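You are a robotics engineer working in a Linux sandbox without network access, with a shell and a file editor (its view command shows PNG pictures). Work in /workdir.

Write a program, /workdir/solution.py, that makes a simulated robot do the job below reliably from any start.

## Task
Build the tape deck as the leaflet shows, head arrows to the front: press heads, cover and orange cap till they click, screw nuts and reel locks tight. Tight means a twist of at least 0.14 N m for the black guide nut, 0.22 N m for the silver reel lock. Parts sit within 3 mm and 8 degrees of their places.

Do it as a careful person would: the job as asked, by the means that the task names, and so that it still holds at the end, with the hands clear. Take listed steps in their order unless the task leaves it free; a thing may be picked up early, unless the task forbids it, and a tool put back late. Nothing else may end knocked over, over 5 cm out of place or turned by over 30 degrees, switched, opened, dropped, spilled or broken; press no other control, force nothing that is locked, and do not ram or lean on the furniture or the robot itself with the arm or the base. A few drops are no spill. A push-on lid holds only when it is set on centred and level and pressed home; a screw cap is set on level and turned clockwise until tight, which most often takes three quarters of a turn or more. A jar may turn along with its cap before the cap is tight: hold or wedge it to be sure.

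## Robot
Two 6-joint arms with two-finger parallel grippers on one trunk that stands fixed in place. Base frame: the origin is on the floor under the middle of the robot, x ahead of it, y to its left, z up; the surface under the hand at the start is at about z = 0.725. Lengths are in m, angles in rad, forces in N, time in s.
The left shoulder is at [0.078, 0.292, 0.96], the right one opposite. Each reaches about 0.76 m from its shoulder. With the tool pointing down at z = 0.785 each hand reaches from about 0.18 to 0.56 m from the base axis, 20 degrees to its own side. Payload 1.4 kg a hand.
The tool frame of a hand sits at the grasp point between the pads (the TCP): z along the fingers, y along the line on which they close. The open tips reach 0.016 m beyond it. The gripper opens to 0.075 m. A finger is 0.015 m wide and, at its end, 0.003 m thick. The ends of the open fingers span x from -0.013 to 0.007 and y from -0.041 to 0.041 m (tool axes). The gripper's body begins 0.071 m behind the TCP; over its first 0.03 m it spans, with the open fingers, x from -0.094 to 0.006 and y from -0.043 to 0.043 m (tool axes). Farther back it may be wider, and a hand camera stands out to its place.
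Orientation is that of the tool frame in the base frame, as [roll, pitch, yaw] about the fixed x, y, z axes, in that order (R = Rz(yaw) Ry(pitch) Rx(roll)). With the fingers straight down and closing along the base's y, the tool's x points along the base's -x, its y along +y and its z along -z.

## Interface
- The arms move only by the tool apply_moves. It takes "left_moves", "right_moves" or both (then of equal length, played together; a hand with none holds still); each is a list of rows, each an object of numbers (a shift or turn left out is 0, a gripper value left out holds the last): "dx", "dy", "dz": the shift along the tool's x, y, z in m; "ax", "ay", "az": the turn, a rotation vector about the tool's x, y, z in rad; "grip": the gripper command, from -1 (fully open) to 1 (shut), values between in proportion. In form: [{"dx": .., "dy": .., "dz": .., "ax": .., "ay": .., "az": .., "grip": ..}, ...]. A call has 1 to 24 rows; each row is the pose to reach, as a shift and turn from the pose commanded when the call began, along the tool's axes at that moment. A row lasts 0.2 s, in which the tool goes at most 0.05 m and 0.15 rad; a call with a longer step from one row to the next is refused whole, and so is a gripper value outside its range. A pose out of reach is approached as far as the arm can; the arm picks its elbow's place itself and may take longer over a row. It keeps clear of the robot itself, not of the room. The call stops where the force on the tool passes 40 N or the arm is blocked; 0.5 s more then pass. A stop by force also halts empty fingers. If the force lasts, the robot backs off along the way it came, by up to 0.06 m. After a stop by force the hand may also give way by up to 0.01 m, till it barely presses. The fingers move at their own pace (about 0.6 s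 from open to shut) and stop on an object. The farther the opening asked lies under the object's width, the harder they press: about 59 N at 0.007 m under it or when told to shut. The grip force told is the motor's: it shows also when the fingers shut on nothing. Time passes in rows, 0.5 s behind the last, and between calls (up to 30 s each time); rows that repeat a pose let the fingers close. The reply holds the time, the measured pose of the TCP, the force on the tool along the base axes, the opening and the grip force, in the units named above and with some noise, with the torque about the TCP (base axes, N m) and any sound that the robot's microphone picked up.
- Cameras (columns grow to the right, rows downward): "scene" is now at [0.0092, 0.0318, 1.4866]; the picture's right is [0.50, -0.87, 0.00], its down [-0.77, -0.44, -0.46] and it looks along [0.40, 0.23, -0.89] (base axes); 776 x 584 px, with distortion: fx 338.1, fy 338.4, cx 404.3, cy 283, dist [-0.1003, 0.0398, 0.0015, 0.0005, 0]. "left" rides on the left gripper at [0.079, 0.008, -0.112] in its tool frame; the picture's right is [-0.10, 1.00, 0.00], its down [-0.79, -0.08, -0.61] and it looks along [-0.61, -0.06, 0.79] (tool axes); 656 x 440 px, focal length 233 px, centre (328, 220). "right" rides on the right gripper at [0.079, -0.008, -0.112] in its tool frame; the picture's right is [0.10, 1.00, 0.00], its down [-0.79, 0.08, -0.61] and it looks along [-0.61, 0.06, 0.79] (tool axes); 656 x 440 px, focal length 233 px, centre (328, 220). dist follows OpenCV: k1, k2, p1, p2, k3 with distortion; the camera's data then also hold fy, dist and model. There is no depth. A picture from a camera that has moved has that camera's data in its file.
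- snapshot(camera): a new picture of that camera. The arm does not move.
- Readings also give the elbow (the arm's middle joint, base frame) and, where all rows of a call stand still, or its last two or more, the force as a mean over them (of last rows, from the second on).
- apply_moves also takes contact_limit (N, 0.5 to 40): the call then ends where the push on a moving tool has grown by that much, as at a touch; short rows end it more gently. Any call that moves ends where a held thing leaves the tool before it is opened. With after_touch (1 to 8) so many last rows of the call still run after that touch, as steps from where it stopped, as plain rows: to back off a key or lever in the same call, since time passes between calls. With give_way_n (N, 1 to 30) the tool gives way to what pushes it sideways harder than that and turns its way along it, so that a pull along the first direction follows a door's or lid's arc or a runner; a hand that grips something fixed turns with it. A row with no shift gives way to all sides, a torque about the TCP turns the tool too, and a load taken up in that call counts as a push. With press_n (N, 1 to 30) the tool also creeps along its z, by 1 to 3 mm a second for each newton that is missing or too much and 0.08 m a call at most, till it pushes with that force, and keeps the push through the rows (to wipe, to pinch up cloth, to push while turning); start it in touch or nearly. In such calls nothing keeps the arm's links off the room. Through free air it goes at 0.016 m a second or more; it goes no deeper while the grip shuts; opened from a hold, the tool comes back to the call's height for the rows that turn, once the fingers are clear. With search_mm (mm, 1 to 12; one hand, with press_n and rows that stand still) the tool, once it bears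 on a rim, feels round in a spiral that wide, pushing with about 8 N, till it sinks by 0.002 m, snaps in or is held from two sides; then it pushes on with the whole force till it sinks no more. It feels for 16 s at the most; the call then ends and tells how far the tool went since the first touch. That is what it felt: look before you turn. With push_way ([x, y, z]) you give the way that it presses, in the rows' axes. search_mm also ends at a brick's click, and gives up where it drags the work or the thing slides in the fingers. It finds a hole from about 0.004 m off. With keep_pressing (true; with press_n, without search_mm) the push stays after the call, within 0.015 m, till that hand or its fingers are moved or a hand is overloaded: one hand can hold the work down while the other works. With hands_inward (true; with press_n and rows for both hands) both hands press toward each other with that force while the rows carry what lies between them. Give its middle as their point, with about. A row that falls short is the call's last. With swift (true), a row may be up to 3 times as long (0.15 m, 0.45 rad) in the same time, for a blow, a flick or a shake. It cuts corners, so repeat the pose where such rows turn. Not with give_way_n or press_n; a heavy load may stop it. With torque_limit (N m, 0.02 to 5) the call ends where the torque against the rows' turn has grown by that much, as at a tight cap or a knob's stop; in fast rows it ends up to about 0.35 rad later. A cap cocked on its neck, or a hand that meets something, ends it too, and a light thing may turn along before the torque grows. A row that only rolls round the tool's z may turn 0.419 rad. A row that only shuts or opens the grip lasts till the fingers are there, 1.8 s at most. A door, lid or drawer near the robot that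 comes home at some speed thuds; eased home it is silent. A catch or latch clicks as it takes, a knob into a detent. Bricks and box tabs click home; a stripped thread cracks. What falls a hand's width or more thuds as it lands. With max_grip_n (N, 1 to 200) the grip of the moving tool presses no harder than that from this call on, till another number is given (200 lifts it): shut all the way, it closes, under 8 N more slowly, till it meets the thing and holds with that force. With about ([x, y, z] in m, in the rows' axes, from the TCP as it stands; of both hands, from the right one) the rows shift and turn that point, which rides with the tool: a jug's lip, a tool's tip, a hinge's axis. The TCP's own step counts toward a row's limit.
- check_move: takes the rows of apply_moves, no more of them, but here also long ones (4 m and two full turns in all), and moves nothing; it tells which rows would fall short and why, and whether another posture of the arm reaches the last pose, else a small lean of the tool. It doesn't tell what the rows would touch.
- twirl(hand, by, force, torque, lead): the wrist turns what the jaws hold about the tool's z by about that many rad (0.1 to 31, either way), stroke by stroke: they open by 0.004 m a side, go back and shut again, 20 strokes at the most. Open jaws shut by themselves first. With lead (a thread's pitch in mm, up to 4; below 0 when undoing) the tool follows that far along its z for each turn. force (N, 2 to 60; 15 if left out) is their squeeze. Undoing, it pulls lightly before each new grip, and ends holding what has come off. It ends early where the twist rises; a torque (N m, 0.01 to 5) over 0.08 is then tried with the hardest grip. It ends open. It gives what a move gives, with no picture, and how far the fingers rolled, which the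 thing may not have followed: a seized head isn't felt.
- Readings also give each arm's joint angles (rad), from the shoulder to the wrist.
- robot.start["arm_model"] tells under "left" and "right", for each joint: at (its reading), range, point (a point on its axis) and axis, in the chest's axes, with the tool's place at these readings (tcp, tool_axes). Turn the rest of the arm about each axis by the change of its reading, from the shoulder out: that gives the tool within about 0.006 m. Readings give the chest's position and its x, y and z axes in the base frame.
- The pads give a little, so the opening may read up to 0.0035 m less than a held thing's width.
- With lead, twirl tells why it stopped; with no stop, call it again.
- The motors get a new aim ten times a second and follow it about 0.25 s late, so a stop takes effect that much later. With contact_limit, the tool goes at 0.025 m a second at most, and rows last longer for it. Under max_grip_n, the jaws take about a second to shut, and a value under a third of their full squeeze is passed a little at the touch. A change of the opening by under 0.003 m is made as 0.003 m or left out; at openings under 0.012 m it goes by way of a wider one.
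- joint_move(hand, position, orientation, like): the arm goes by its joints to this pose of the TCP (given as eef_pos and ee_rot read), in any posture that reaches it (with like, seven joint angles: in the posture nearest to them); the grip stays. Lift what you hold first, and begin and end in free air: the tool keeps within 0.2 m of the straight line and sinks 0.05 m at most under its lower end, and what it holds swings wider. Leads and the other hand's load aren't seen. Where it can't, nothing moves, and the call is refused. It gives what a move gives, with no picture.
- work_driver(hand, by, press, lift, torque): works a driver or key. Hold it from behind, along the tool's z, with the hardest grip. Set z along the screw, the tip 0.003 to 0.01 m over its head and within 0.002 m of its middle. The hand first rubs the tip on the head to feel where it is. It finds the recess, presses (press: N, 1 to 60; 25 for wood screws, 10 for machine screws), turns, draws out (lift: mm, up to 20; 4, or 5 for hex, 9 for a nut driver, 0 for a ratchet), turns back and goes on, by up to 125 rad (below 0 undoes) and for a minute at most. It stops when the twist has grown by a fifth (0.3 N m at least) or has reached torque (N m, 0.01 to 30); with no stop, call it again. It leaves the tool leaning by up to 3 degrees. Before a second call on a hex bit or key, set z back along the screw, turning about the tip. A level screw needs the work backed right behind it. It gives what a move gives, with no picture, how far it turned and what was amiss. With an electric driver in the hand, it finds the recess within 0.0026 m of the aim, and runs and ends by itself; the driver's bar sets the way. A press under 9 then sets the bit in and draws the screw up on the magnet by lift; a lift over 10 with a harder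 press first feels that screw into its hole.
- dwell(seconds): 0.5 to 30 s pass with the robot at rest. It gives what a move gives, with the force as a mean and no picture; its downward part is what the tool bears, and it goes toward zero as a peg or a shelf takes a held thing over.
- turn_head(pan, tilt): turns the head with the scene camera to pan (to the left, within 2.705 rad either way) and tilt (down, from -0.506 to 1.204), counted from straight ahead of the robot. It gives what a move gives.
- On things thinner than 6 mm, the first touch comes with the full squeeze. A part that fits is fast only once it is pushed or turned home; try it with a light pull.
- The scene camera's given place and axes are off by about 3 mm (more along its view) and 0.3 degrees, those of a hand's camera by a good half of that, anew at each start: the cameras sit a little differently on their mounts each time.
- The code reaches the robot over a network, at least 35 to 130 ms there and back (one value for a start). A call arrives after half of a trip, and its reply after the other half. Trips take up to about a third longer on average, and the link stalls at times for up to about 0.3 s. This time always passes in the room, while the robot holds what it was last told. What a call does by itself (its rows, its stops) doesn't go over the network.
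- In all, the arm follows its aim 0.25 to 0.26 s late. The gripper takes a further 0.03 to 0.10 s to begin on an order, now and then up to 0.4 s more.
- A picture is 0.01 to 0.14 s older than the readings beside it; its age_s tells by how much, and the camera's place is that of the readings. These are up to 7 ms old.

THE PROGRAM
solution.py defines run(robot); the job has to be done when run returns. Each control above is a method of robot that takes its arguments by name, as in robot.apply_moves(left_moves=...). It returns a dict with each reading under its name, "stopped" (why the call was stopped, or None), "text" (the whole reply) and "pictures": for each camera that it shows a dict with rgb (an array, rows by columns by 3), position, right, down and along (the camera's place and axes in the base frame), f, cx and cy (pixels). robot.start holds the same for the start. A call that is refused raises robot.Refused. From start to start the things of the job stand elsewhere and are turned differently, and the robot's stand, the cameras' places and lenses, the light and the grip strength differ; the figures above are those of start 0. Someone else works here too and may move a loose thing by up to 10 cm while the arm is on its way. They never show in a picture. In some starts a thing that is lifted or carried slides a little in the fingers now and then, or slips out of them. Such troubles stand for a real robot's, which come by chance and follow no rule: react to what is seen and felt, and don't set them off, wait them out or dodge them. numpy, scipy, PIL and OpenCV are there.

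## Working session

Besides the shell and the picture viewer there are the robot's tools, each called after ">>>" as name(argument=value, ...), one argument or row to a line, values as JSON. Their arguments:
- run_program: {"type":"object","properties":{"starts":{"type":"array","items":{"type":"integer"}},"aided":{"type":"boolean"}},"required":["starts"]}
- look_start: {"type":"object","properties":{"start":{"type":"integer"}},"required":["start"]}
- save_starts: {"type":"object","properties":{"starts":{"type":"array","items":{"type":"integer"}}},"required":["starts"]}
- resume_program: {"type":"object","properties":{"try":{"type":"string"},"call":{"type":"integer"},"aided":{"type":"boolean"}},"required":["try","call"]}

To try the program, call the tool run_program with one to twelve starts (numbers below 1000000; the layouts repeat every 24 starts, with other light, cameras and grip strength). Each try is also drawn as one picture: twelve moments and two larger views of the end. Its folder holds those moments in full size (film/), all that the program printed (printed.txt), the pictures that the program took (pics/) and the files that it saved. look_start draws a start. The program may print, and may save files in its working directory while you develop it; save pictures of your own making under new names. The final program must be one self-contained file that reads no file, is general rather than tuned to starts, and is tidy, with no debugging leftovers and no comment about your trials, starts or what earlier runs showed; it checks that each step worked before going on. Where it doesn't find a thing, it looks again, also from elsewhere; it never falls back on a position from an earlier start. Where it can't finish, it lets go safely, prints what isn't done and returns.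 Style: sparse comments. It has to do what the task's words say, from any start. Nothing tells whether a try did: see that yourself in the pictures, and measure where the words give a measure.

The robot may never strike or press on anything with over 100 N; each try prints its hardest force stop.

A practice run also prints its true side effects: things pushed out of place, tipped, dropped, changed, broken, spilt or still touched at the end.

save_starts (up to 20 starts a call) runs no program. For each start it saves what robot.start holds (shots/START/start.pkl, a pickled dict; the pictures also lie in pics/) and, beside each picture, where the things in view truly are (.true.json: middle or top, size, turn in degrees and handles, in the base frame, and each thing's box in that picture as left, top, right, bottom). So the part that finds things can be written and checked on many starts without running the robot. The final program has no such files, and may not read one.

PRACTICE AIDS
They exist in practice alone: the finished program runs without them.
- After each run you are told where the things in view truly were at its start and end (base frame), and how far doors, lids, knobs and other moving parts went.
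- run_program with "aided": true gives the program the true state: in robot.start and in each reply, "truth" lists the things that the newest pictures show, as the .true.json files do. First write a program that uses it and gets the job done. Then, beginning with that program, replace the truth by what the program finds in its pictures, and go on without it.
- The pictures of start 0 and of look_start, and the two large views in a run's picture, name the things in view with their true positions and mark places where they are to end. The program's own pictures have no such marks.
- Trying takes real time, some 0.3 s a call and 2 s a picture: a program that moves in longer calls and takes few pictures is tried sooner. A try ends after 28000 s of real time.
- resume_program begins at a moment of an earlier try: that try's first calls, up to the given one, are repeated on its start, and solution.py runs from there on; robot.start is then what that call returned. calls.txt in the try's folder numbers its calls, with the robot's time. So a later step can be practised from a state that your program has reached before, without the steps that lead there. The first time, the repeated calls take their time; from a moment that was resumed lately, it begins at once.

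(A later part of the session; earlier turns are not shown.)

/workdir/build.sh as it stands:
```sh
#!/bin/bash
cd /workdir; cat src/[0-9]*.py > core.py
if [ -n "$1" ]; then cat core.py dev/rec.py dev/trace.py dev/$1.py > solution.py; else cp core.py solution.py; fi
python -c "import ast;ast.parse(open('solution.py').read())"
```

```bash
cd /workdir; cat src/50_look.py
```

```text
# ---------------------------------------------------------------- what is where

GOOD = .45  # the score from which a part counts as recognised


class Workplace:
    """Keeps track of the deck, the loose parts and the part in the hand."""

    def __init__(self, robot):
        self.robot = robot
        self.arms = [Arm(robot, side) for side in ("left", "right")]
        self.arm = self.board = self.view = None
        self.todo, self.done = list(LEAFLET), []
        self.rig = DECK  # with the parts that are done
        self.sightings, self.mistakes = [], []
        self.failed = []  # poses of the tool at which it has not got hold of a part
        self.held = None  # the part in the fingers, in the camera's frame
        self.taken = None  # its pose when that was last known well
        self.lost = {}  # where parts of a kind have left the fingers

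    @property
    def deck(self):
        return self.arm.calibration.deck

    @property
    def camera(self):
        return self.arm.calibration.camera(self.arm.q)

    @property
    def load(self):
        return Part(self.held.kind, self.camera @ self.held.pose)

    def seat(self, step):
        return self.deck @ step.seat

    def offset(self, step):
        """Where the held part's foot is, from its place."""
        return self.load.pose[:3, 3] - self.seat(step)[:3, 3]

    def built(self):
        return sum((step.kind.shape.solids.at(self.seat(step)) for step in self.done), Solids())

    def hand(self):
        return gripper(self.arm.opening).at(self.arm.pose)

    def fixtures(self):
        return self.rig.solids.at(self.deck) + STAND.at(self.board) + BODY

    def ground(self):
        return TABLE + BOARD.solids.at(self.board)

    def needed(self, kind):
        return sum(step.kind is kind for step in self.todo) - bool(self.held and self.held.kind is kind)

    def loose(self):
        """The best sightings that agree with each other and with the leaflet's count."""
        parts = []
        for part in sorted(self.sightings, key=lambda part: -part.merit):
            if (sum(other.kind is part.kind for other in parts) < self.needed(part.kind)
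                    and not any(part.overlaps(other) for other in parts)):
                parts.append(part)
        return parts

    def missing(self, kinds):
        found = [part.kind for part in self.loose() if part.score > GOOD]
        return [kind for kind in kinds if found.count(kind) < self.needed(kind)]

    def forget(self, part):
        self.sightings = [other for other in self.sightings if not other.overlaps(part)]

    def lose(self, kind, point):
        """A part has left the fingers there; it is to be sought before doubtful sightings are followed up."""
        self.lost[kind] = point
        self.sightings = [part for part in self.sightings if part.kind is not kind or part.score > GOOD]

    def give_up(self, part):
        self.forget(part)
        self.mistakes.append(part)

    def doubt(self, part):
        """A sighting that has let the hand down twice is dropped, unless it is past doubt."""
        if part.kind.large and part.score > GOOD:
            return
        if any(part.overlaps(other) for other in self.mistakes):
            self.forget(part)
        self.mistakes.append(part)

    def tick_off(self):
        step = self.todo.pop(0)
        self.done.append(step)
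        self.rig = self.rig.carrying(step.kind.shape.solids.at(step.seat))
        self.sightings = [part for part in self.sightings if norm((part.centre - self.seat(step)[:3, 3])[:2]) > 10]

    def planner(self, part=None):
        others = [other.solids for other in self.loose() if part is None or not other.overlaps(part)]
        return Planner(self, sum(others, self.fixtures()), part)

    def go(self, **options):
        stopped = self.arm.go(**options)
        if stopped:
            raise Setback(stopped)

    def glance(self):
        """The deck and the board as the scene camera sees them; the head turns if it has to."""
        for pan in (None, .5, 0, -.5):
            if pan is not None:
                self.robot.turn_head(pan=pan, tilt=1.)
            view = View(self.robot.snapshot(camera="scene")["pictures"]["scene"])
            deck = find_deck(view, self.rig)
            board = None if deck is None else find_board(view, deck)
            if board is not None:
                return deck, board
        raise Setback("the deck is not to be seen")

    def orient(self):
        """Finds the deck with the scene camera, and calibrates the nearer arm on it."""
        for arm in self.arms:
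            arm.park()
            arm.go()
        deck, board = self.glance()
        arm = self.arm = self.arm or self.arms[int(deck[1, 3] < 0)]
        self.board = spin(yaw_of(board), (*board[:2, 3], BOARD_Z))
        arm.calibration.deck = spin(yaw_of(deck), (*deck[:2, 3], DECK_Z))
        arm.calibration.forget()
        for k, (shift, heading) in enumerate([((-90, 0, 175), 0), ((-80, 60, 115), -50), ((-80, -60, 115), 50)]):
            arm.travel(frame(self.deck[:3, 3] + shift) @ tool_turn(heading * DEG, 10 * DEG), CRUISE)
            arm.wait(2)
            self.go()
            self.view = arm.snapshot()
            if k == 0:
                doubt = arm.calibration.doubt(arm.q)
                arm.calibration.saw(arm.q, lock_on(self.view, self.rig, self.deck, doubt, self.hand()))
                arm.calibration.forget()
                self.view.pose = self.camera
            if self.align() < .6:
                raise Setback("the hand's camera does not find the deck")
            if k == 0:
                slate = self.rig.faces["slate"][:, :3]
                slate = slate[self.view.shows(self.deck, slate, self.hand() + self.built())]
                arm.gain = SLATE / np.median(self.view.pick(self.view.rgb, self.deck, slate), axis=0)

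    def align(self):
        """Corrects the calibration by the deck in the last picture; gives the share of its edges that were found."""
        calibration, q, step = self.arm.calibration, self.arm.q, self.todo[0]
        cover = self.load if self.held else Part(step.kind, self.seat(step))
        doubt = calibration.doubt(q)
        fit = self.view.fit(self.rig, self.deck, doubt, self.hand() + cover.solids)
        surprise = twist(self.deck, fit.pose)
        if surprise @ np.linalg.solve(doubt, surprise) > 40:
            return 0
        if fit.share >= (.6 if fit.hits >= 40 else .7) and fit.hits >= 15:
            calibration.saw(q, fit)
            self.view.pose = self.camera
        return fit.share

    def look(self):
        self.go()
        self.view = self.arm.snapshot()
        return self.align()

    def feel(self, height):
        """Sinks after a glide until the fingertips rest on a surface of this height; gives the correction that makes."""
        arm = self.arm
        arm.sink(fingertips(arm.goal, arm.jaws)[:, 2].min() - height - 4, 7)
        arm.sink(11, 3)
        self.look()
        before, tips = arm.pose, fingertips(arm.pose, arm.opening)
        if abs(tips[:, 2].min() - height) < 5.5:
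            arm.calibration.touched(arm.q, tips[tips[:, 2].argmin()], height)
            self.view.pose = self.camera
        return arm.pose @ inv(before)

    def feel_deck(self):
        """A touch on the deck's bare middle tells how far the fingertips are from the camera."""
        above = frame(self.deck[:3, 3]) @ grasp_axis(20, 0, 20 * DEG)
        self.arm.jaws = 20
        self.arm.travel(above, CRUISE)
        self.arm.glide(above)
        self.feel(self.deck[2, 3])

    def footing(self, part):
        """The point that the part rests over."""
        ground = self.ground().top(part.centre[None])[0]
        return np.array([*part.centre[:2], ground if abs(ground - part.low) < 6 else part.low])

    def floor_plan(self):
        """A grid of points on whatever a part may lie on."""
        xs, ys = np.arange(180, 740, 3.), self.board[1, 3] + np.arange(-600, 600, 3.)
        grid = np.stack(np.meshgrid(xs, ys, 0), -1)[:, :, 0]
        tops = (self.ground() + self.rig.solids.at(self.deck)).top(grid.reshape(-1, 3))
        grid[..., 2] = tops.reshape(grid.shape[:2])
        return grid

    def may_lie(self, kind, spots):
        """Only a part that was lost above the deck may lie on it."""
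        lost = self.lost.get(kind, np.zeros(3))
        return (spots[:, 2] < BOARD_Z + 10) | (lost[2] > DECK_Z) & (norm((spots - lost)[:, :2]) < 200)

    def match(self, view, blockers, kind, spot, reach, fallen):
        """How a part of this kind fits in best near the spot; it counts as fallen only if that fits clearly better."""
        part = recognise(view, kind, spot, reach, blockers, kind.standing)
        if fallen and kind.fallen and part.score < .7:
            ledge = spot[2] > BOARD_Z + 5 or np.ptp(self.ground().top(spot + (kind.radius + reach) * circle(8))) > 5
            for turns, margin in ((kind.fallen, 1.12), (kind.leaning if ledge else [], 1.35)):
                other = recognise(view, kind, spot, reach, blockers, turns)
                part = other if other.score > margin * part.score else part
        if fallen and kind is COVER and part.upright and part.score > .25:
            part = propped(view, part, blockers)
        if (self.ground() + self.rig.solids.at(self.deck)).distance(part.solids.points) < -5 - 5 * kind.large:
            part.score /= 2
        if spot[2] > BOARD_Z + 5:
            part.score *= min(1, 1.3 - transparency(view, part, self.deck, self.hand()))
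        return part

    def scan(self, view, blockers, floor, kinds, thorough=False):
        blockers = sum((part.solids for part in self.loose() if thorough and part.score > GOOD), blockers)
        for kind in kinds:
            for by_colour in (True, False)[:1 + thorough]:
                spots = likely_spots(view, kind, floor, blockers, by_colour)
                spots = spots[self.may_lie(kind, spots)]
                for spot in spots[:3 if kind.large and thorough else 5 if kind.turns or thorough else 9]:
                    part = self.match(view, blockers, kind, spot, max(12 if thorough else 7, kind.size[0] / 4.5), thorough)
                    if part.score > .25 and blockers.distance(part.centre[None]) > (0 if kind.large else 3):
                        part.score *= .6 ** sum(other.kind is kind and other.overlaps(part) for other in self.mistakes)
                        self.sightings.append(part)

    def survey(self, kinds, near=None):
        """Looks over the table, each time where least is known, until these kinds of parts are found."""
        floor, planner = self.floor_plan(), self.planner()
        cells = floor[::8, ::8].reshape(-1, 3) + 8 * UP
        unknown = np.exp(-(norm(cells - self.board[:3, 3]) / 480) ** 4) * (1 + (cells[:, 2] > BOARD_Z))
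        if near is not None:
            unknown = .2 * unknown + np.exp(-(norm((cells - near)[:, :2]) / 130) ** 2)
        unknown *= np.any([self.may_lie(kind, cells) for kind in kinds], axis=0)
        lookouts = list(planner.lookouts(self.board[:3, 3]))
        covers = np.array([planner.seen(T, cells, gripper(self.arm.opening).at(T) + self.fixtures())
                           * np.clip((400 - norm(cells - put(T, self.arm.calibration.lens()[:3, 3]))) / 80, 0, .9)
                           for T in lookouts])
        views = []
        for count in range(1, 15):
            k = (covers @ unknown).argmax()
            unknown = unknown * (1 - covers[k])
            covers[k] = 0
            self.arm.travel(lookouts[k], CRUISE)
            self.arm.wait(2)
            self.look()
            views.append((self.view, self.hand() + self.fixtures()))
            self.scan(*views[-1], floor, [kind for kind in KINDS if self.needed(kind)])
            while views and (near is not None or count >= 6):
                self.scan(*views.pop(), floor, self.missing(kinds), thorough=True)
            if not self.missing(kinds):
                break

    def inspect(self, part):
        """Replaces what was known of the part's surroundings by a close look; gives the part as it shows now."""
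        self.look()
        view, blockers = self.view, self.hand() + self.fixtures()
        blockers = sum((other.solids for other in self.loose() if not other.overlaps(part)), blockers)
        self.forget(part)
        spot, ray = self.footing(part), part.centre - view.pose[:3, 3]
        guesses = [self.match(view, blockers, kind, spot, 8, False)
                   for kind in KINDS if self.needed(kind) and kind is not part.kind]
        spots = [spot + ray * (level - spot[2]) / ray[2] for level in (TABLE_Z, BOARD_Z) if 5 < abs(level - spot[2]) < 20]
        spots = [spot] + [other for other in spots if abs(self.ground().top(other[None])[0] - other[2]) < 1]
        found = max((self.match(view, blockers, part.kind, spot, 12, True) for spot in spots), key=lambda guess: guess.score)
        if part.kind.large and part.score > GOOD > found.score:
            found = follow(view, part, blockers)
            found.score = part.score * (found.score > .38)
        axis = found.pose[:3, 2]
        if axis @ part.pose[:3, 2] < -.9 and abs(axis @ ray) < .35 * norm(ray) and not part.kind.large:
            found = Part(part.kind, swing(found.pose, found.centre, np.pi * UP), found.score)  # its ends do not show
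        self.sightings = [other for other in self.sightings if other.kind is not part.kind or not other.overlaps(found)]
        self.sightings += [guess for guess in guesses + [found] if guess.score > .3]
        if found in self.loose():
            return found
        self.mistakes.append(part)
        self.scan(view, blockers, self.floor_plan(), [part.kind])

    def watch_load(self, shifts):
        """Finds the held part between the fingers; the doubts are along the heading, across it and upwards."""
        kind, blockers = self.held.kind, self.hand() + self.fixtures()
        turns = (.5, 2, 3) if kind.turns else (.5, 1, .01) if self.load.upright else (.5, 2, 2)
        doubt, guesses = spread(shifts, turns, heading_of(self.arm.pose)), []
        for slide in (0, 4.5, -4.5, -9):
            pose = self.view.fit(kind.shape, lift(self.camera @ self.taken, slide), doubt, blockers, (4, 3, 2, 2)).pose
            score = self.view.score(kind.shape, pose[None], blockers)[0]
            guesses.append(Part(kind, inv(self.camera) @ pose, score / (1.5 if slide else 1)))
        self.held = max(guesses, key=lambda guess: guess.score)

    def sitting(self, step):
        """The step's part as it shows on its pin in the last picture."""
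        blockers, kind = self.hand() + self.built(), step.kind
        poses = np.array([self.seat(step) @ spin(turn, (0, 0, height))
                          for height in np.arange(0, step.pin) for turn in ((0, np.pi) if kind.turns else [0])])
        pose = poses[self.view.score(kind.shape, poses, blockers).argmax()]
        doubt = spread((.4, .4, 2), (.5, .5, 2 if kind.turns else .01))
        pose = self.view.fit(kind.shape, pose, doubt, blockers, (3, 2)).pose
        return Part(kind, pose, self.view.score(kind.shape, pose[None], blockers)[0])
```

```bash
cd /workdir; cat src/60_job.py
```

```text
# ---------------------------------------------------------------- the job

ATTEMPTS, SEARCHES = 9, 6  # for each step
PECKS = [(0, 0), (0, 0), (1.2, 0), (-1.2, 0), (0, 1.2), (0, -1.2)]
PRESENT = .27  # the score from which a part counts as seen on its pin
SPARE_TORQUE = .2  # the joints' friction shows in the torque reading, so that has to pass the leaflet's by this much


class Job(Workplace):
    def __init__(self, robot):
        super().__init__(robot)
        self.felt = None  # the step whose part has been felt to go on
        self.searches = 0

    def holds(self, part):
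        return -4.5 < self.arm.opening - part.width(self.arm.pose) < (6 if part.kind.large else 2)

    def choose(self, step):
        if self.searches < SEARCHES and not any(part.kind is step.kind for part in self.loose()):
            self.searches += 1
            self.survey([step.kind], self.lost.get(step.kind, self.arm.pose[:3, 3]))
        parts = [part for part in self.loose() if part.kind is step.kind]
        if not parts:
            raise Setback("it is not to be found")
        return min(parts, key=lambda part: norm(part.centre - self.seat(step)[:3, 3]) - 500 * (part.score > GOOD))

    def approach(self, step):
        """Brings the open hand above a part of the step's kind; gives the part, and where to take and put it."""
        part, looks = None, 0
        for _ in range(24):
            if part is None:
                part, looks = self.choose(step), 0
            planner = self.planner(part)
            plan = planner.holds(step)
            vantage = planner.vantage(plan[0].pose if plan else None)
            if vantage is None or looks and not plan:
                self.give_up(part)
                part = None
                continue
            way = twist(self.arm.pose, vantage)
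            if looks and norm(way[:3]) < 20 + 10 * (looks - 1) and norm(way[3:]) < .4 + .2 * (looks - 1):
                return part, *plan
            self.arm.jaws = plan[0].opening if plan else 40
            self.arm.travel(vantage, max(CRUISE, part.high + 70))
            self.arm.glide(vantage)
            self.go()
            self.arm.learn()
            if looks == 3:
                return part, *plan
            part, looks = self.inspect(part), looks + 1
        raise Setback("none is found that can be taken")

    def find_between_fingers(self, part, guess):
        """The part as the last picture shows it, unless the deck hides it."""
        if not self.view.shows(np.eye(4), part.centre[None], self.fixtures()).all():
            return part
        blockers = self.hand() + self.fixtures()
        part = refine(self.view, guess, blockers, self.footing(part)[2] - guess.low, 2)
        if part.kind.large and not part.upright and part.score < .4:
            part = follow(self.view, guess, blockers)
        if part.score < .1 or self.view.rate(part.kind.shape, part.pose[None], blockers)[1][0] < .3:
            raise Setback("it is not between the fingers")
        return part

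    def straddle(self, part, take, touch):
        """Brings the open fingers round the part; a touch on the ground first tells their height."""
        arm, grip = self.arm, frame(-part.centre) @ take.pose
        tips = fingertips(take.pose, take.opening)
        ground = self.ground().top(tips).max()
        lowered = gripper(take.opening).at(lift(take.pose, ground - tips[:, 2].min()))
        touch = touch and not part.kind.large and lowered.clearance(self.planner(part).things) > 3
        for k in range(4):
            wanted = frame(part.centre) @ grip
            arm.line(backed(wanted, 24), 12)
            arm.glide(backed(wanted, 24))
            if touch:
                part, touch = self.find_between_fingers(part, Part(part.kind, self.feel(ground) @ part.pose)), False
                continue
            arm.sink(24, 6, backed)
            self.look()
            arm.learn()
            part = self.find_between_fingers(part, part)
            miss = twist(arm.pose, frame(part.centre) @ grip)[:3] @ spin(heading_of(grip))[:3, :3]
            if (np.abs(miss - (0, 0, .4)) < (2.2, 3, 1.6 + .3 * k)).all():
                break
        return part

    def pick(self, part, take):
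        """Shuts the fingers on the part and lifts it; tells whether they have come neither too high nor too low on it."""
        arm, grip = self.arm, frame(-part.centre) @ take.pose
        clear = max(fingertips(take.pose, take.opening)[:, 2].min() - part.low, 0)
        arm.jaws = take.opening
        arm.line(lift(take.pose, ABOVE))
        for k in range(4):
            part = self.straddle(part, Hold(frame(part.centre) @ grip, take.opening), k == 0)
            arm.fingers(0)
            self.go(max_grip_n=200)
            tips = fingertips(arm.pose, arm.opening)[:, 2].min() - part.low
            firm = min(clear, 3.5) - 2.3 < tips < clear + 3.5
            if self.holds(part) and (firm or k >= 2):
                break
            arm.fingers(take.opening)
        else:
            raise Setback("the fingers do not get a good hold of it")
        self.forget(part)
        centred = frame((inv(grip)[1, 3] - put(inv(arm.pose), part.centre)[1]) * arm.pose[:3, 1]) @ part.pose
        self.held = Part(part.kind, inv(self.camera) @ centred)
        self.taken = self.held.pose
        self.look()
        self.watch_load((1.5, .6, .5))
        self.taken = self.held.pose
        arm.line(lift(arm.goal, 25), 10)
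        return firm

    def release(self, opening, backwards=False):
        arm, self.held = self.arm, None
        arm.fingers(opening)
        arm.go()  # a hand that springs back as it lets go may be reported as stopped
        if backwards or abs(arm.goal[2, 1]) > .3:
            arm.line(arm.goal @ frame(-28 * UP), 7)
        arm.line(clear_of_body(lift(arm.goal, np.clip(CRUISE + 30 - arm.goal[2, 3], 0, ABOVE)), opening), 10)
        arm.wait(2)
        self.go()

    def set_down(self, place=None):
        """Lowers the held part on to the table and lets go."""
        arm = self.arm
        place = place or self.planner().free_spot(pitch_of(arm.pose), arm.opening)
        if place.pose is None:
            raise Setback("there is no room to set it down")
        part = Part(self.held.kind, place.pose @ inv(arm.pose) @ self.load.pose)
        above = lift(place.pose, 25 + max(TABLE_Z - part.low, -1.5))
        arm.travel(lift(above, 20), CRUISE + 20)
        arm.glide(above)
        self.look()
        arm.learn()
        arm.glide(above)
        arm.sink(28.5, 4)
        self.go()
        part = self.load
        self.release(place.opening, backwards=True)
        self.lose(part.kind, part.centre)
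        self.sightings.append(Part(part.kind, lift(part.pose, TABLE_Z - part.low), .7))

    def fetch(self, step):
        """Takes the step's part so that it can be set on its place, and gives the hold for that."""
        for _ in range(7):
            part, take, place, direct = self.approach(step)
            try:
                firm = self.pick(part, take)
            except Setback:
                self.doubt(part)
                self.failed.append(take.pose)
                raise
            if not self.missing([part.kind]):
                self.lost.pop(part.kind, None)
            if direct and firm:
                return place
            turned = twist(inv(self.arm.pose) @ self.load.pose, inv(take.pose) @ part.pose)[4] * part.kind.large
            self.set_down(None if direct else Hold(place.pose @ frame(turn=(0, turned, 0)), place.opening))
        raise Setback("it does not come to stand upright")

    def line_up(self, step, turn, aside, shifts):
        """Steers the held part over its pin by sight."""
        arm, reach = self.arm, step.kind.radius if step.kind.turns else 0

        def wanted():
            return frame(aside) @ self.seat(step) @ spin(turn, (0, 0, step.pin + step.hover))

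        for k in range(6):
            arm.glide(wanted() @ inv(self.load.pose) @ arm.pose)
            self.look()
            arm.learn()
            self.watch_load(shifts)
            miss = twist(self.load.pose, wanted())
            if norm(miss[:2]) + reach * abs(miss[5]) < (.45 if step.fixing == "click" else .7) + .08 * k and miss[2] < 3:
                break

    def depth(self, step):
        """How far the held part is on its pin."""
        return step.pin - self.offset(step)[2]

    def aim_at_depth(self, step, depth, pace):
        """Aims straight up or down, at where the held part would be so far on its pin."""
        arm = self.arm
        arm.line(lift(arm.goal, arm.pose[2, 3] - arm.goal[2, 3] + self.depth(step) - depth), pace)

    def peck(self, step):
        self.arm.sink((7 if step.fixing else 10) - self.depth(step), 2.5)
        self.go()
        return self.depth(step)

    def click_home(self, step):
        """Presses harder and harder; tells whether the part has clicked."""
        arm = self.arm
        arm.heard = ""
        for force in (21, 27, 32):
            arm.press(self.load.centre, force)
            stopped = arm.go()
            if "snap" in arm.heard:
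                return True
            if stopped or force > 25 and self.depth(step) < 1.5:
                break
        return False

    def start_thread(self, step):
        """Turns the part as far as the hand can go; tells whether it then holds against a light pull."""
        arm, foot = self.arm, self.seat(step)[:3, 3]
        headings = self.planner().free_headings(foot, step.kind.tips + 4, pitch_of(arm.pose), step.kind.size[0])
        span = np.clip(-arm.turn_to(headings[0]), 0, 3.3) if headings else 0
        arm.arc(foot, -span * UP, .14)
        self.aim_at_depth(step, -18, 4)
        arm.wait()
        if arm.go() or self.depth(step) > -7:
            self.aim_at_depth(step, 0, 9)
            return True
        arm.arc(foot, span * UP, .14)
        self.go()
        return False

    def lower(self, step):
        """Takes the part down its pin; tells whether it has come to its seat."""
        self.arm.sink(self.arm.goal[2, 3] - self.arm.pose[2, 3] + self.offset(step)[2] + 4, 5)
        self.go()
        if self.offset(step)[2] > 3:
            self.arm.press(self.load.centre, 8)
            self.go()
        return self.offset(step)[2] < 3.5 and self.holds(self.load)

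    def set_on(self, step, place):
        """Gets the held part on to its pin: lowered to its seat, clicked home, or started on its thread."""
        arm, kind = self.arm, step.kind
        turn = yaw_of(inv(self.seat(step)) @ place.pose @ inv(arm.pose) @ self.load.pose)
        if kind.turns:
            turn = min(kind.turns, key=lambda other: abs(wrap(other - turn)))
        arm.travel(lift(self.seat(step) @ spin(turn), 58 - step.seat[2, 3]) @ inv(self.load.pose) @ arm.pose, CRUISE)
        arm.wait(2)
        if self.look() < .4:
            raise Setback("the deck is not where it was")
        shifts = (.6, .4, .6)
        self.watch_load(shifts)
        self.aim_at_depth(step, -step.hover - 8, 12)
        for aside in PECKS:
            self.line_up(step, turn, put(spin(heading_of(arm.pose)), (*aside, 0)), shifts)
            depth = self.peck(step)
            rested = inv(self.camera) @ lift(self.load.pose, depth)
            fix = {None: self.lower, "click": self.click_home, "screw": self.start_thread}[step.fixing]
            if depth > (-2.5 if step.fixing else 5.5) and fix(step):
                self.felt = step
                return
            self.aim_at_depth(step, -step.hover - 6, 8)
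            arm.settle()
            self.go()
            if not self.holds(self.load):
                raise Setback("it has slipped in the fingers")
            if -7 < depth < 5.5 and not kind.large:
                self.held.pose, self.taken, shifts = rested, rested, (1.5, .5, .2)
        raise Setback("it does not go on")

    def tighten(self, step, foot):
        """Twists the part in growing steps; tells whether it has come to bear well over the leaflet's torque."""
        for turn in np.arange(1.5, 6, .6) * DEG:
            self.arm.arc(foot, -turn * UP, turn / 2.5)
            if self.arm.go(max_grip_n=200):
                break
            if self.arm.torque[2] > step.torque + SPARE_TORQUE:
                return True
        return False

    def regrip(self, foot, heading, pitch, opening):
        """Lets go of a part on its thread, and takes it again from this heading."""
        arm = self.arm
        arm.fingers(opening)
        arm.settle()
        back = arm.turn_to(heading)
        arm.line(frame(foot) @ grasp_axis(4, heading - back, pitch), 8)
        arm.arc(foot, back * UP, .28)
        self.go(swift=True)
        arm.shake()
        arm.fingers(0)
        self.go(max_grip_n=25)

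    def screw(self, step):
        arm, self.held = self.arm, None
        planner, foot, opening = self.planner(), self.seat(step)[:3, 3], step.kind.size[0] + 22
        runs = {pitch: planner.free_headings(foot, 4, pitch, opening) for pitch in PITCHES[PITCHES >= 0]}
        pitch = max(runs, key=lambda pitch: min(len(runs[pitch]), 20) - 6 * pitch)
        if len(runs[pitch]) < 4:
            raise Setback("there is no room to turn it")
        headings = runs[pitch][max(0, len(runs[pitch]) - 20) // 2:][:20]
        span, stiff = headings[-1] - headings[0], False
        for _ in range(int(10 * 2 * np.pi / span)):
            self.regrip(foot, headings[-1], pitch, opening)
            if not self.holds(Part(step.kind, self.seat(step))):
                self.felt = None
                raise Setback("it has come off its thread")
            if stiff and self.tighten(step, foot):
                return self.release(opening)
            arm.goal = lift(arm.goal, -3)
            arm.arc(foot, arm.turn_to(headings[0]) * UP, .14)
            stiff = arm.go(torque_limit=.12, max_grip_n=25) or arm.torque[2] > .2
        raise Setback("it does not get tight")

    def finish(self, step):
        """Looks at the step's pin, and tells whether its part is there for good; one that sits amiss counts as loose."""
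        self.look()
        part, kind, felt = self.sitting(step), step.kind, self.felt is step
        if step.fixing == "screw" and (felt or part.score > PRESENT):
            self.screw(step)
            return True
        if part.score < (GOOD if felt else PRESENT):
            return felt
        miss = twist(self.seat(step), part.pose)
        askew = min(abs(wrap(miss[5] - turn)) for turn in kind.turns) if kind.turns else 0
        if miss[2] < 3.5 and askew < 8 * DEG and (felt or step.fixing is None):
            return True
        self.sightings.append(Part(kind, part.pose))
        return False

    def mount(self, step):
        self.felt = None
        place = self.fetch(step)
        self.set_on(step, place)
        if step.fixing == "screw":
            return self.screw(step)
        self.release(place.opening)
        if not self.finish(step):
            self.lose(step.kind, self.seat(step)[:3, 3])
            raise Setback("it does not sit on its place")

    def recover(self, step):
        """Gets the hand clear; what it still holds stays on its pin, or else goes on the table."""
        arm = self.arm
        arm.cancel()
        if self.held and arm.opening > 4 and (self.depth(step) < 0 or norm(self.offset(step)[:2]) > 4):
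            return self.set_down()
        if self.held:
            self.lose(step.kind, self.load.centre)
        self.release(arm.jaws or min(arm.opening + 15, 75))

    def resume(self, step):
        """After a setback: gets clear, and tells whether the step could be finished with a part already on its pin."""
        self.recover(step)
        for first in (True, False):
            overlook = self.planner().overlook(step)
            if overlook.pose is None:
                return False
            self.arm.jaws = overlook.opening
            self.arm.travel(overlook.pose, CRUISE)
            self.arm.wait(2)
            if self.look() >= .4 or not first:
                return self.finish(step)
            self.orient()

    def persist(self, name, action):
        """Tries the action until it gets past its setbacks; it is told whether there has been one."""
        for attempt in range(ATTEMPTS):
            try:
                return action(attempt > 0)
            except Setback as setback:
                print(f"{name}: {setback}")
                for arm in self.arms:
                    arm.cancel()
        raise Setback(f"the {name} has failed {ATTEMPTS} times")

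    def prepare(self, again):
        self.orient()
        self.feel_deck()
        if not (again and self.sightings):
            self.survey(KINDS)

    def carry_out(self, step):
        self.searches = 0
        self.persist(step.kind.name, lambda again: again and self.resume(step) or self.mount(step))

    def build(self):
        self.persist("first look", self.prepare)
        while self.todo:
            self.carry_out(self.todo[0])
            self.tick_off()

    def withdraw(self):
        if self.arm:
            if self.todo:
                self.recover(self.todo[0])
            self.arm.park()
            self.go()


def run(robot):
    job = Job(robot)
    for stage in (job.build, job.withdraw):
        try:
            stage()
        except (Setback, robot.Refused) as trouble:
            print(f"Stopped: {trouble}")
    print("Not done: " + ", ".join(step.kind.name for step in job.todo) if job.todo else "The deck is built.")
```

```bash
cd /workdir; cat dev/rec.py dev/trace.py dev/full.py dev/smoke.py dev/k.sh; time python /tmp/c.py
```

```text
# ---- dev recording
import pickle as _pk, time as _time
np.set_printoptions(suppress=True, precision=2, linewidth=220)
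_out = open('out.txt', 'w')
LOG = []; CAP_ = 3000
class Rec:
    def __init__(s, robot):
        s.r = robot; s.start = robot.start; s.Refused = robot.Refused; s.n = 0; s.truth = {}; s.calls = []; s.last = None; s.pic = None; s.clock = 0
        s.note(robot.start)
    def note(s, r):
        if 'truth' in r and r['truth']: s.things = r['truth']
    def __getattr__(s, k):
        f = getattr(s.r, k)
        def g(**kw):
            if s.clock > CAP_ or _time.process_time() > 1400: raise TimeoutError('dev cap')
            r = f(**kw); s.n += 1; s.note(r); s.clock = r.get('clock', s.clock)
            s.calls.append((s.n, k, kw, {a: b for a, b in r.items() if a not in ('pictures', 'truth')}))
            if k == 'snapshot':
                p = r['pictures'][kw['camera']]; s.pic = dict({a: b for a, b in p.items() if a != 'rgb'}, n=s.n, cam=kw['camera'])
            else:
                ex = {a: b for a, b in r.items() if a not in s.start and 'joints allow' not in a and 'mean force' not in a and a != 'truth' and a != 'stops so far' and not a.startswith('stopped')}
                if ex or r.get('stopped'): P('   !!', k[:5], str(r.get('stopped') or '').split('(left hand):')[-1][:60], str(ex or '')[:150])
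            return r
        return g
R_ = None
def P(*a): print(R_.n if R_ else 0, *[round(float(x), 2) if isinstance(x, (float, np.floating)) else x for x in a], file=_out, flush=True)
def dump():
    _pk.dump(dict(log=LOG, calls=R_.calls, start={k: v for k, v in R_.start.items() if k != 'pictures'}), open('log.pkl', 'wb'))
_TAB={0: [0.2747, 0.1912, 1.0336, 0.3183, -0.1003, 0.9754], 1: [0.3115, 0.238, 0.9749, 0.2668, -0.061, 1.0151], 2: [0.2397, 0.487, 1.0292, 0.2569, -0.0906, 1.024], 3: [0.236, 0.4948, 0.9752, 0.2627, -0.0839, 1.0265], 4: [0.3073, 0.2484, 1.0272, 0.2702, -0.033, 0.9759], 5: [0.3197, 0.2322, 1.0042, 0.3138, -0.1122, 0.9754], 6: [0.2962, 0.2603, 1.0335, 0.2703, -0.0302, 1.0028], 7: [0.2296, 0.4999, 0.975, 0.2662, -0.0585, 0.9761], 8: [0.2381, 0.4885, 1.0052, 0.2661, -0.0619, 0.9752], 9: [0.2066, 0.5149, 0.9746, 0.3001, -0.3992, 0.9749], 10: [0.3252, 0.2249, 1.0121, 0.3187, -0.1002, 0.9755], 11: [0.1999, 0.5248, 1.0183, 0.2724, -0.0236, 0.9766], 12: [0.3162, 0.2362, 0.975, 0.2638, -0.0693, 0.9753], 13: [0.2288, 0.5001, 0.9747, 0.2703, -0.0343, 0.9758], 14: [0.2307, 0.4967, 0.9754, 0.2625, -0.0767, 0.9754], 15: [0.232, 0.498, 0.9751, 0.2701, -0.045, 0.9962], 16: [0.2414, 0.4852, 1.0075, 0.2565, -0.0952, 1.0226], 17: [0.232, 0.4999, 0.9756, 0.3191, -0.0966, 0.9757], 18: [0.1992, 0.5179, 1.0181, 0.2716, -0.0208, 0.9757], 19: [0.2391, 0.4929, 0.9743, 0.2573, -0.0828, 1.014], 20: [0.2283, 0.496, 1.0054, 0.3192, -0.0985, 0.9756], 21: [0.2302, 0.4931, 1.0216, 0.3148, -0.1086, 0.9756], 22: [0.2077, 0.5133, 1.0268, 0.2715, -0.0252, 1.0003], 23: [0.2525, 0.4739, 0.9756, 0.3194, -0.0987, 0.9767]}
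def layout(robot): return min(_TAB,key=lambda k:norm(np.array(_TAB[k])-np.r_[robot.start['left_eef_pos'],robot.start['right_eef_pos']]))

import traceback as _tb
class Traced(Job):
    tag = 'start'; step = None
    def true(s, kind, near):
        things = getattr(s.robot, 'things', None)
        if not things: return None
        for t in things:
            if 'deck' in t['name']: s.TD = spin(t['yaw'] * DEG, (t['centre'][0] * 1e3, t['centre'][1] * 1e3, t['centre'][2] * 1e3 + 3))
        if not hasattr(s, 'TD'): return None
        C = s.deck @ inv(s.TD); c = [(put(C, np.array(t['centre']) * 1e3), t) for t in things if t['name'] == kind.name]
        if not c: return None
        p, t = min(c, key=lambda x: norm(x[0] - near))
        return p, t['yaw'] * DEG + yaw_of(C), t['tilt']
    def err(s, part):
        t = s.true(part.kind, part.centre)
        if t is None: return f"tilt {tilt_of(part.pose) / DEG:.0f}"
        return f"t-e {(t[0] - part.centre).round(1)}" + (f" yaw {wrap(t[1] - yaw_of(part.pose)) / DEG:.0f}" if part.kind.turns else '') + f" tilt {t[2]}/{tilt_of(part.pose) / DEG:.0f}"
    def align(s):
        before = s.arm.pose; s.aligned = Job.align(s)
        LOG.append(dict(tag=s.tag, pic=s.robot.pic, truth=getattr(s.robot, 'things', None), q=s.arm.q, tool=s.arm.pose, cam=s.camera, deck=s.deck, board=s.board, opening=s.arm.opening,
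                        aligned=s.aligned >= .6, aim=s.arm.aim, gain=s.arm.gain, done=[LEAFLET.index(x) for x in s.done], step=s.step, held=s.held and (s.held.kind.name, s.held.pose)))
        P('   look', s.tag, '' if s.aligned >= .6 else 'NOT ALIGNED', twist(before, s.arm.pose)[:3], round(s.aligned, 2))
        return s.aligned
    def orient(s): P('ORIENT'); Job.orient(s)
    def survey(s, kinds, near=None):
        s.tag = 'survey'; Job.survey(s, kinds, near)
        P('SURVEY', [k.name for k in s.missing(kinds)], '; '.join(f"{p.kind.name.split()[-2][:5]} {p.kind.name.split()[-1]} {p.score:.2f} {p.centre.round()} t{tilt_of(p.pose) / DEG:.0f}" for p in s.loose()))
    def inspect(s, part):
        s.tag = 'above'; r = Job.inspect(s, part)
        P(' inspect', r and f"{r.score:.2f} moved {(r.centre - part.centre).round(1)} {s.err(r)}" or f"None at {part.centre.round()} was {part.score:.2f}", [(p.kind.name, round(float(p.score), 2)) for p in s.sightings if p.overlaps(part) and p is not r] or ''); return r
    def feel(s, h):
        C = Job.feel(s, h); p = s.arm.pose[:3, 3]; P(' feel', h, 'corr', (p - put(inv(C), p)).round(1), 'tips', fingertips(s.arm.pose, s.arm.opening)[:, 2].min() - h, 'Fz', s.arm.force[2], 'mount', s.arm.calibration.x[18:21].round(1), 'base', (s.arm.calibration.x[15:17] / DEG).round(2)); return C
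    def find_between_fingers(s, part, guess):
        r = Job.find_between_fingers(s, part, guess)
        P('  between', 'blind' if r is part else round(float(r.score), 2), s.err(r), 'miss', twist(s.arm.pose, frame(r.centre) @ s.grip)[:3].round(1)); return r
    def approach(s, step):
        r = part, take, place, direct = Job.approach(s, step); c = s.arm.calibration; s.grip = frame(-part.centre) @ take.pose
        P(' plan', direct, part.centre.round(), 'pitch', round(pitch_of(take.pose) / DEG), 'take', round(take.cost), round(take.opening), (c.reading(take.pose) / DEG).round(), 'place', round(place.cost), round(place.opening), (c.reading(place.pose) / DEG).round()); return r
    def pick(s, part, take):
        s.tag = 'pick'; r = Job.pick(s, part, take); P(' picked', r, s.arm.opening, 'tips', fingertips(s.arm.pose, s.arm.opening)[:, 2].min() - s.load.low); return r
    def watch_load(s, *a):
        old = s.load; Job.watch_load(s, *a); LOG[-1]['held'] = (s.held.kind.name, s.held.pose); LOG[-1]['taken'] = s.taken
        P('  load', s.held.score, 'ch', (s.load.centre - old.centre).round(1), s.err(s.load), *(('off', s.offset(LEAFLET[s.step]).round(1)) if s.tag == 'hover' else ()))
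    def line_up(s, step, turn, aside, *a):
        s.tag = 'hover'; n = s.robot.n; Job.line_up(s, step, turn, aside, *a); s.aside = aside; s.passes = (s.robot.n - n) // 2
    def set_on(s, *a): s.tag = 'hover'; return Job.set_on(s, *a)
    def release(s, *a, **k): s.tag = 'after'; return Job.release(s, *a, **k)
    def set_down(s, *a): P(' SETDOWN'); Job.set_down(s, *a)
    def peck(s, step):
        e = s.err(s.load); d = Job.peck(s, step); P(' PECK', s.passes, s.aside[:2].round(1), 'depth', d, 'off', s.offset(step)[:2].round(1), 'F', s.arm.force, e); return d
    def click_home(s, step):
        n = len(s.robot.calls); r = Job.click_home(s, step); P(' CLICK', r, len(s.robot.calls) - n, repr(s.arm.heard), s.offset(step).round(1)); return r
    def start_thread(s, step):
        h = heading_of(s.arm.pose); n = len(s.robot.calls); r = Job.start_thread(s, step); P(' THREAD', r, 'turned', round(wrap(h - heading_of(s.arm.pose)) / DEG), s.offset(step).round(1), [(c[3]['left_eef_pos'][2], c[3]['left_contact_force'][2]) for c in s.robot.calls[n:]]); return r
    def lower(s, step):
        r = Job.lower(s, step); P(' lowered', r, s.offset(step).round(1), s.arm.force); return r
    def regrip(s, foot, *a):
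        m, f = s.arm.torque[2], s.arm.force; h = heading_of(s.arm.pose); Job.regrip(s, foot, *a)
        P('  stroke M', m, 'F', f, 'from', round(h / DEG), 'to', round(heading_of(s.arm.pose) / DEG), 'pads', (put(s.arm.pose, (0, 0, 10)) - foot).round(1), s.arm.opening)
    def tighten(s, step, foot):
        n = len(s.robot.calls); h = heading_of(s.arm.pose); r = Job.tighten(s, step, foot)
        P(' TIGHTEN', r, wrap(h - heading_of(s.arm.pose)) / DEG, [c[3]['left_ft_torque'][2] for c in s.robot.calls[n:]], s.robot.calls[-1][3]['left_gripper_force']); return r
    def sitting(s, step):
        s.tag = 'after'; p = Job.sitting(s, step); t = s.true(step.kind, p.centre); m = twist(s.seat(step), p.pose)
        P(' SITS', p.score, m[:3].round(1), round(m[5] / DEG), 'truth', t and ((t[0] - put(s.seat(step), step.kind.middle)).round(1), round(wrap(t[1] - yaw_of(s.deck)) / DEG), t[2])); return p
    def carry_out(s, step):
        s.step = LEAFLET.index(step); P('==', s.step, step.kind.name, 'clock', s.robot.clock, 'cpu', round(_time.process_time())); Job.carry_out(s, step); dump()
    def give_up(s, part): P(' GIVEUP', part.score, part.centre.round(), round(tilt_of(part.pose) / DEG)); Job.give_up(s, part)
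    def resume(s, step): P('RESUME'); return Job.resume(s, step)
_print = print
def print(*a, **k):
    if 'file' not in k: _print(R_.n, 'PRINT', *a, file=_out, flush=True)
    _print(*a, **k)
_run = run
def traced(robot, job):
    global R_, Job
    R_ = robot = Rec(robot); base = Job; P('layout', layout(robot))
    made = job(robot)
    try:
        for stage in (made.build, made.withdraw):
            try: stage()
            except (Setback, robot.Refused) as trouble: print(f"Stopped: {trouble}")
        print('todo', len(made.todo))
    except Exception: P(_tb.format_exc()); print(_tb.format_exc()[-500:])
    P('END', robot.clock, _time.process_time()); dump()

class J(Traced):
    def build(s):
        s.persist('first look', s.prepare); failed = []
        while s.todo:
            try: s.carry_out(s.todo[0]); s.tick_off()
            except Setback as e:
                print('SKIP', e); step = s.todo[0]; failed.append(step)
                try: s.recover(step)
                except Setback as e: print('recover failed', e)
                s.todo = [t for t in s.todo if t is not step and not (norm((t.seat - step.seat)[:2, 3]) < 1 and t.kind is not COVER)]
                if len(failed) > 1: break
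        print('failed', [LEAFLET.index(t) for t in failed])
def run(robot): traced(robot, J)
# mock robot, stubbed vision: only catches Python errors in the motion code
import sys,os,random,types;sys.path.insert(0,'/workdir/dev');os.chdir('/tmp')
import plans,pickle,numpy as np
g={};exec(open('/workdir/solution.py').read(),g);globals().update({k:v for k,v in g.items() if k[:2]!='__'})
n=int(sys.argv[1]);W=plans.world(n);st=pickle.load(open(f'/workdir/shots/{n}/start.pkl','rb'));random.seed(n);K={k.name:k for k in KINDS}
class Fake:
    Refused=KeyError;start=st
    def __init__(s): s.T={h:frame(np.array(st[h+'_eef_pos'])*1e3,Rotation.from_euler('xyz',st[h+'_ee_rot']).as_rotvec()) for h in('left','right')};s.m=inv(s.T['left'])@lens_pose(st['pictures']['left']);s.gap=.075;s.stop=0
    def rep(s,stopped=None):
        r={k:v for k,v in st.items() if k!='pictures'};r.update(stopped=stopped,heard='snap' if random.random()<.6 else None,left_finger_gap=s.gap,left_ft_torque=[0,0,random.random()*.5])
        for h,T in s.T.items():
            A=T.copy();A[2,3]=max(A[2,3],s.floor) if h=='left' else A[2,3];r[h+'_eef_pos']=list(A[:3,3]/1e3);r[h+'_ee_rot']=list(Rotation.from_matrix(T[:3,:3]).as_euler('xyz'))
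        return r
    floor=0
    def apply_moves(s,left_moves=None,right_moves=None,**k):
        h='left' if left_moves else 'right';w=(left_moves or right_moves)[-1];s.T[h]=s.T[h]@frame(np.array([w['dx'],w['dy'],w['dz']])*1e3,(w['ax'],w['ay'],w['az']));s.gap=max(.0375*(1-w['grip']),.012)
        return s.rep('force' if random.random()<s.stop else None)
    def joint_move(s,hand,position,orientation,like): s.T[hand]=frame(np.array(position)*1e3,Rotation.from_euler('xyz',orientation).as_rotvec());return s.rep()
    def snapshot(s,camera):
        p=dict(st['pictures'][camera])
        if camera=='left': C=s.T['left']@s.m;p.update(position=C[:3,3]/1e3,right=C[:3,0],down=C[:3,1],along=C[:3,2])
        return dict(pictures={camera:p})
F=Fake();Job.align=lambda s:1.;Job.holds=lambda s,w:random.random()<.97;Job.find_between_fingers=lambda s,p,q:p
Job.watch_load=lambda s,x:None
Job.sitting=lambda s,step:Part(step.kind,s.seat(step),float(s.tried is step and random.random()<.9))
def inspect(s,p): s.look();return p
Job.inspect=inspect;Job.tried=None;so=Job.set_on
def set_on(s,step,place): s.tried=step;so(s,step,place)
Job.set_on=set_on;Job.scan=lambda s,v,b,f,kinds,thorough=False:s.sightings.extend(Part(K[p.kind.name],p.pose,.9) for p in W.sightings if K[p.kind.name] in kinds and not any(q.overlaps(p) for q in s.sightings))
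def orient(s): s.arm=s.arms[0];s.board=W.board;s.arm.calibration.deck=W.deck;s.look()
Job.orient=orient;fd=Job.feel_deck
def feel_deck(s):
    F.floor=DECK_Z+12;fd(s);F.floor=0;F.stop=.02
Job.feel_deck=feel_deck
for p in W.sightings:
    if not p.upright: p.pose=frame(p.centre*(1,1,0)+(0,0,725));p.__dict__.pop('solids',None)
os.makedirs("/tmp/sm",exist_ok=True);run(F)
#!/bin/bash
# k.sh run_start from to [name]: condensed log
awk -v a=$2 -v b=$3 '$1>=a && $1<=b && $1 ~ /^[0-9]+$/' /workdir/runs/$1/out.txt | grep -v " look [a-z]* " | sed 's/  */ /g; s/\[ /[/g; s/\. / /g; s/\.\]/]/g' | sed "s/\(SURVEY [^]]*\]\).*\(${4:-head cover} [0-9][^;]*\).*/\1 \2/; s/\(SURVEY \[[^]]*\]\) .*;.*/\1/; s/stopped in row.*hand)://; s/mount.*//" | cut -c1-${5:-150}
018_start11  | s3 73 o30 p-31 r-33 > 33 t92 e1 | s0 109 o56 p-42 r-0 > 20 t0 e0 V | s0 20 o56 p0 r0 > 36 t1 e0 6s
019_start7  NONE 12s
021_start2  | s0 66 o30 p-30 r35 > 35 t92 e1 | s0 62 o56 p-52 r-0 > 20 t0 e0 | s0 19 o56 p0 r-0 > 39 t0 e0 4s
021_start1  | s3 49 o50 p38 r-17 > 24 t10 e0 | s0 21 o56 p0 r-10 > 39 t0 e0 17s
021_start22  | s3 56 o56 p32 r-20 > 30 t92 e1 | s0 45 o56 p-52 r0 > 23 t0 e0 | s0 19 o56 p0 r0 > 35 t0 e0 5s
real	0m43.480s
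user	0m27.946s
sys	0m15.438s
```

```bash
cd /workdir; ./build.sh; python dev/smoke.py 3 2>&1 | tail -5; ./build.sh full; python dev/smoke.py 3 2>&1 | tail -5
```

```text
silver reel lock: it has slipped in the fingers
silver reel lock: force
silver reel lock: it does not go on
silver reel lock: it has slipped in the fingers
The deck is built.
silver reel lock: force
silver reel lock: it does not go on
silver reel lock: it has slipped in the fingers
failed []
todo 0
```

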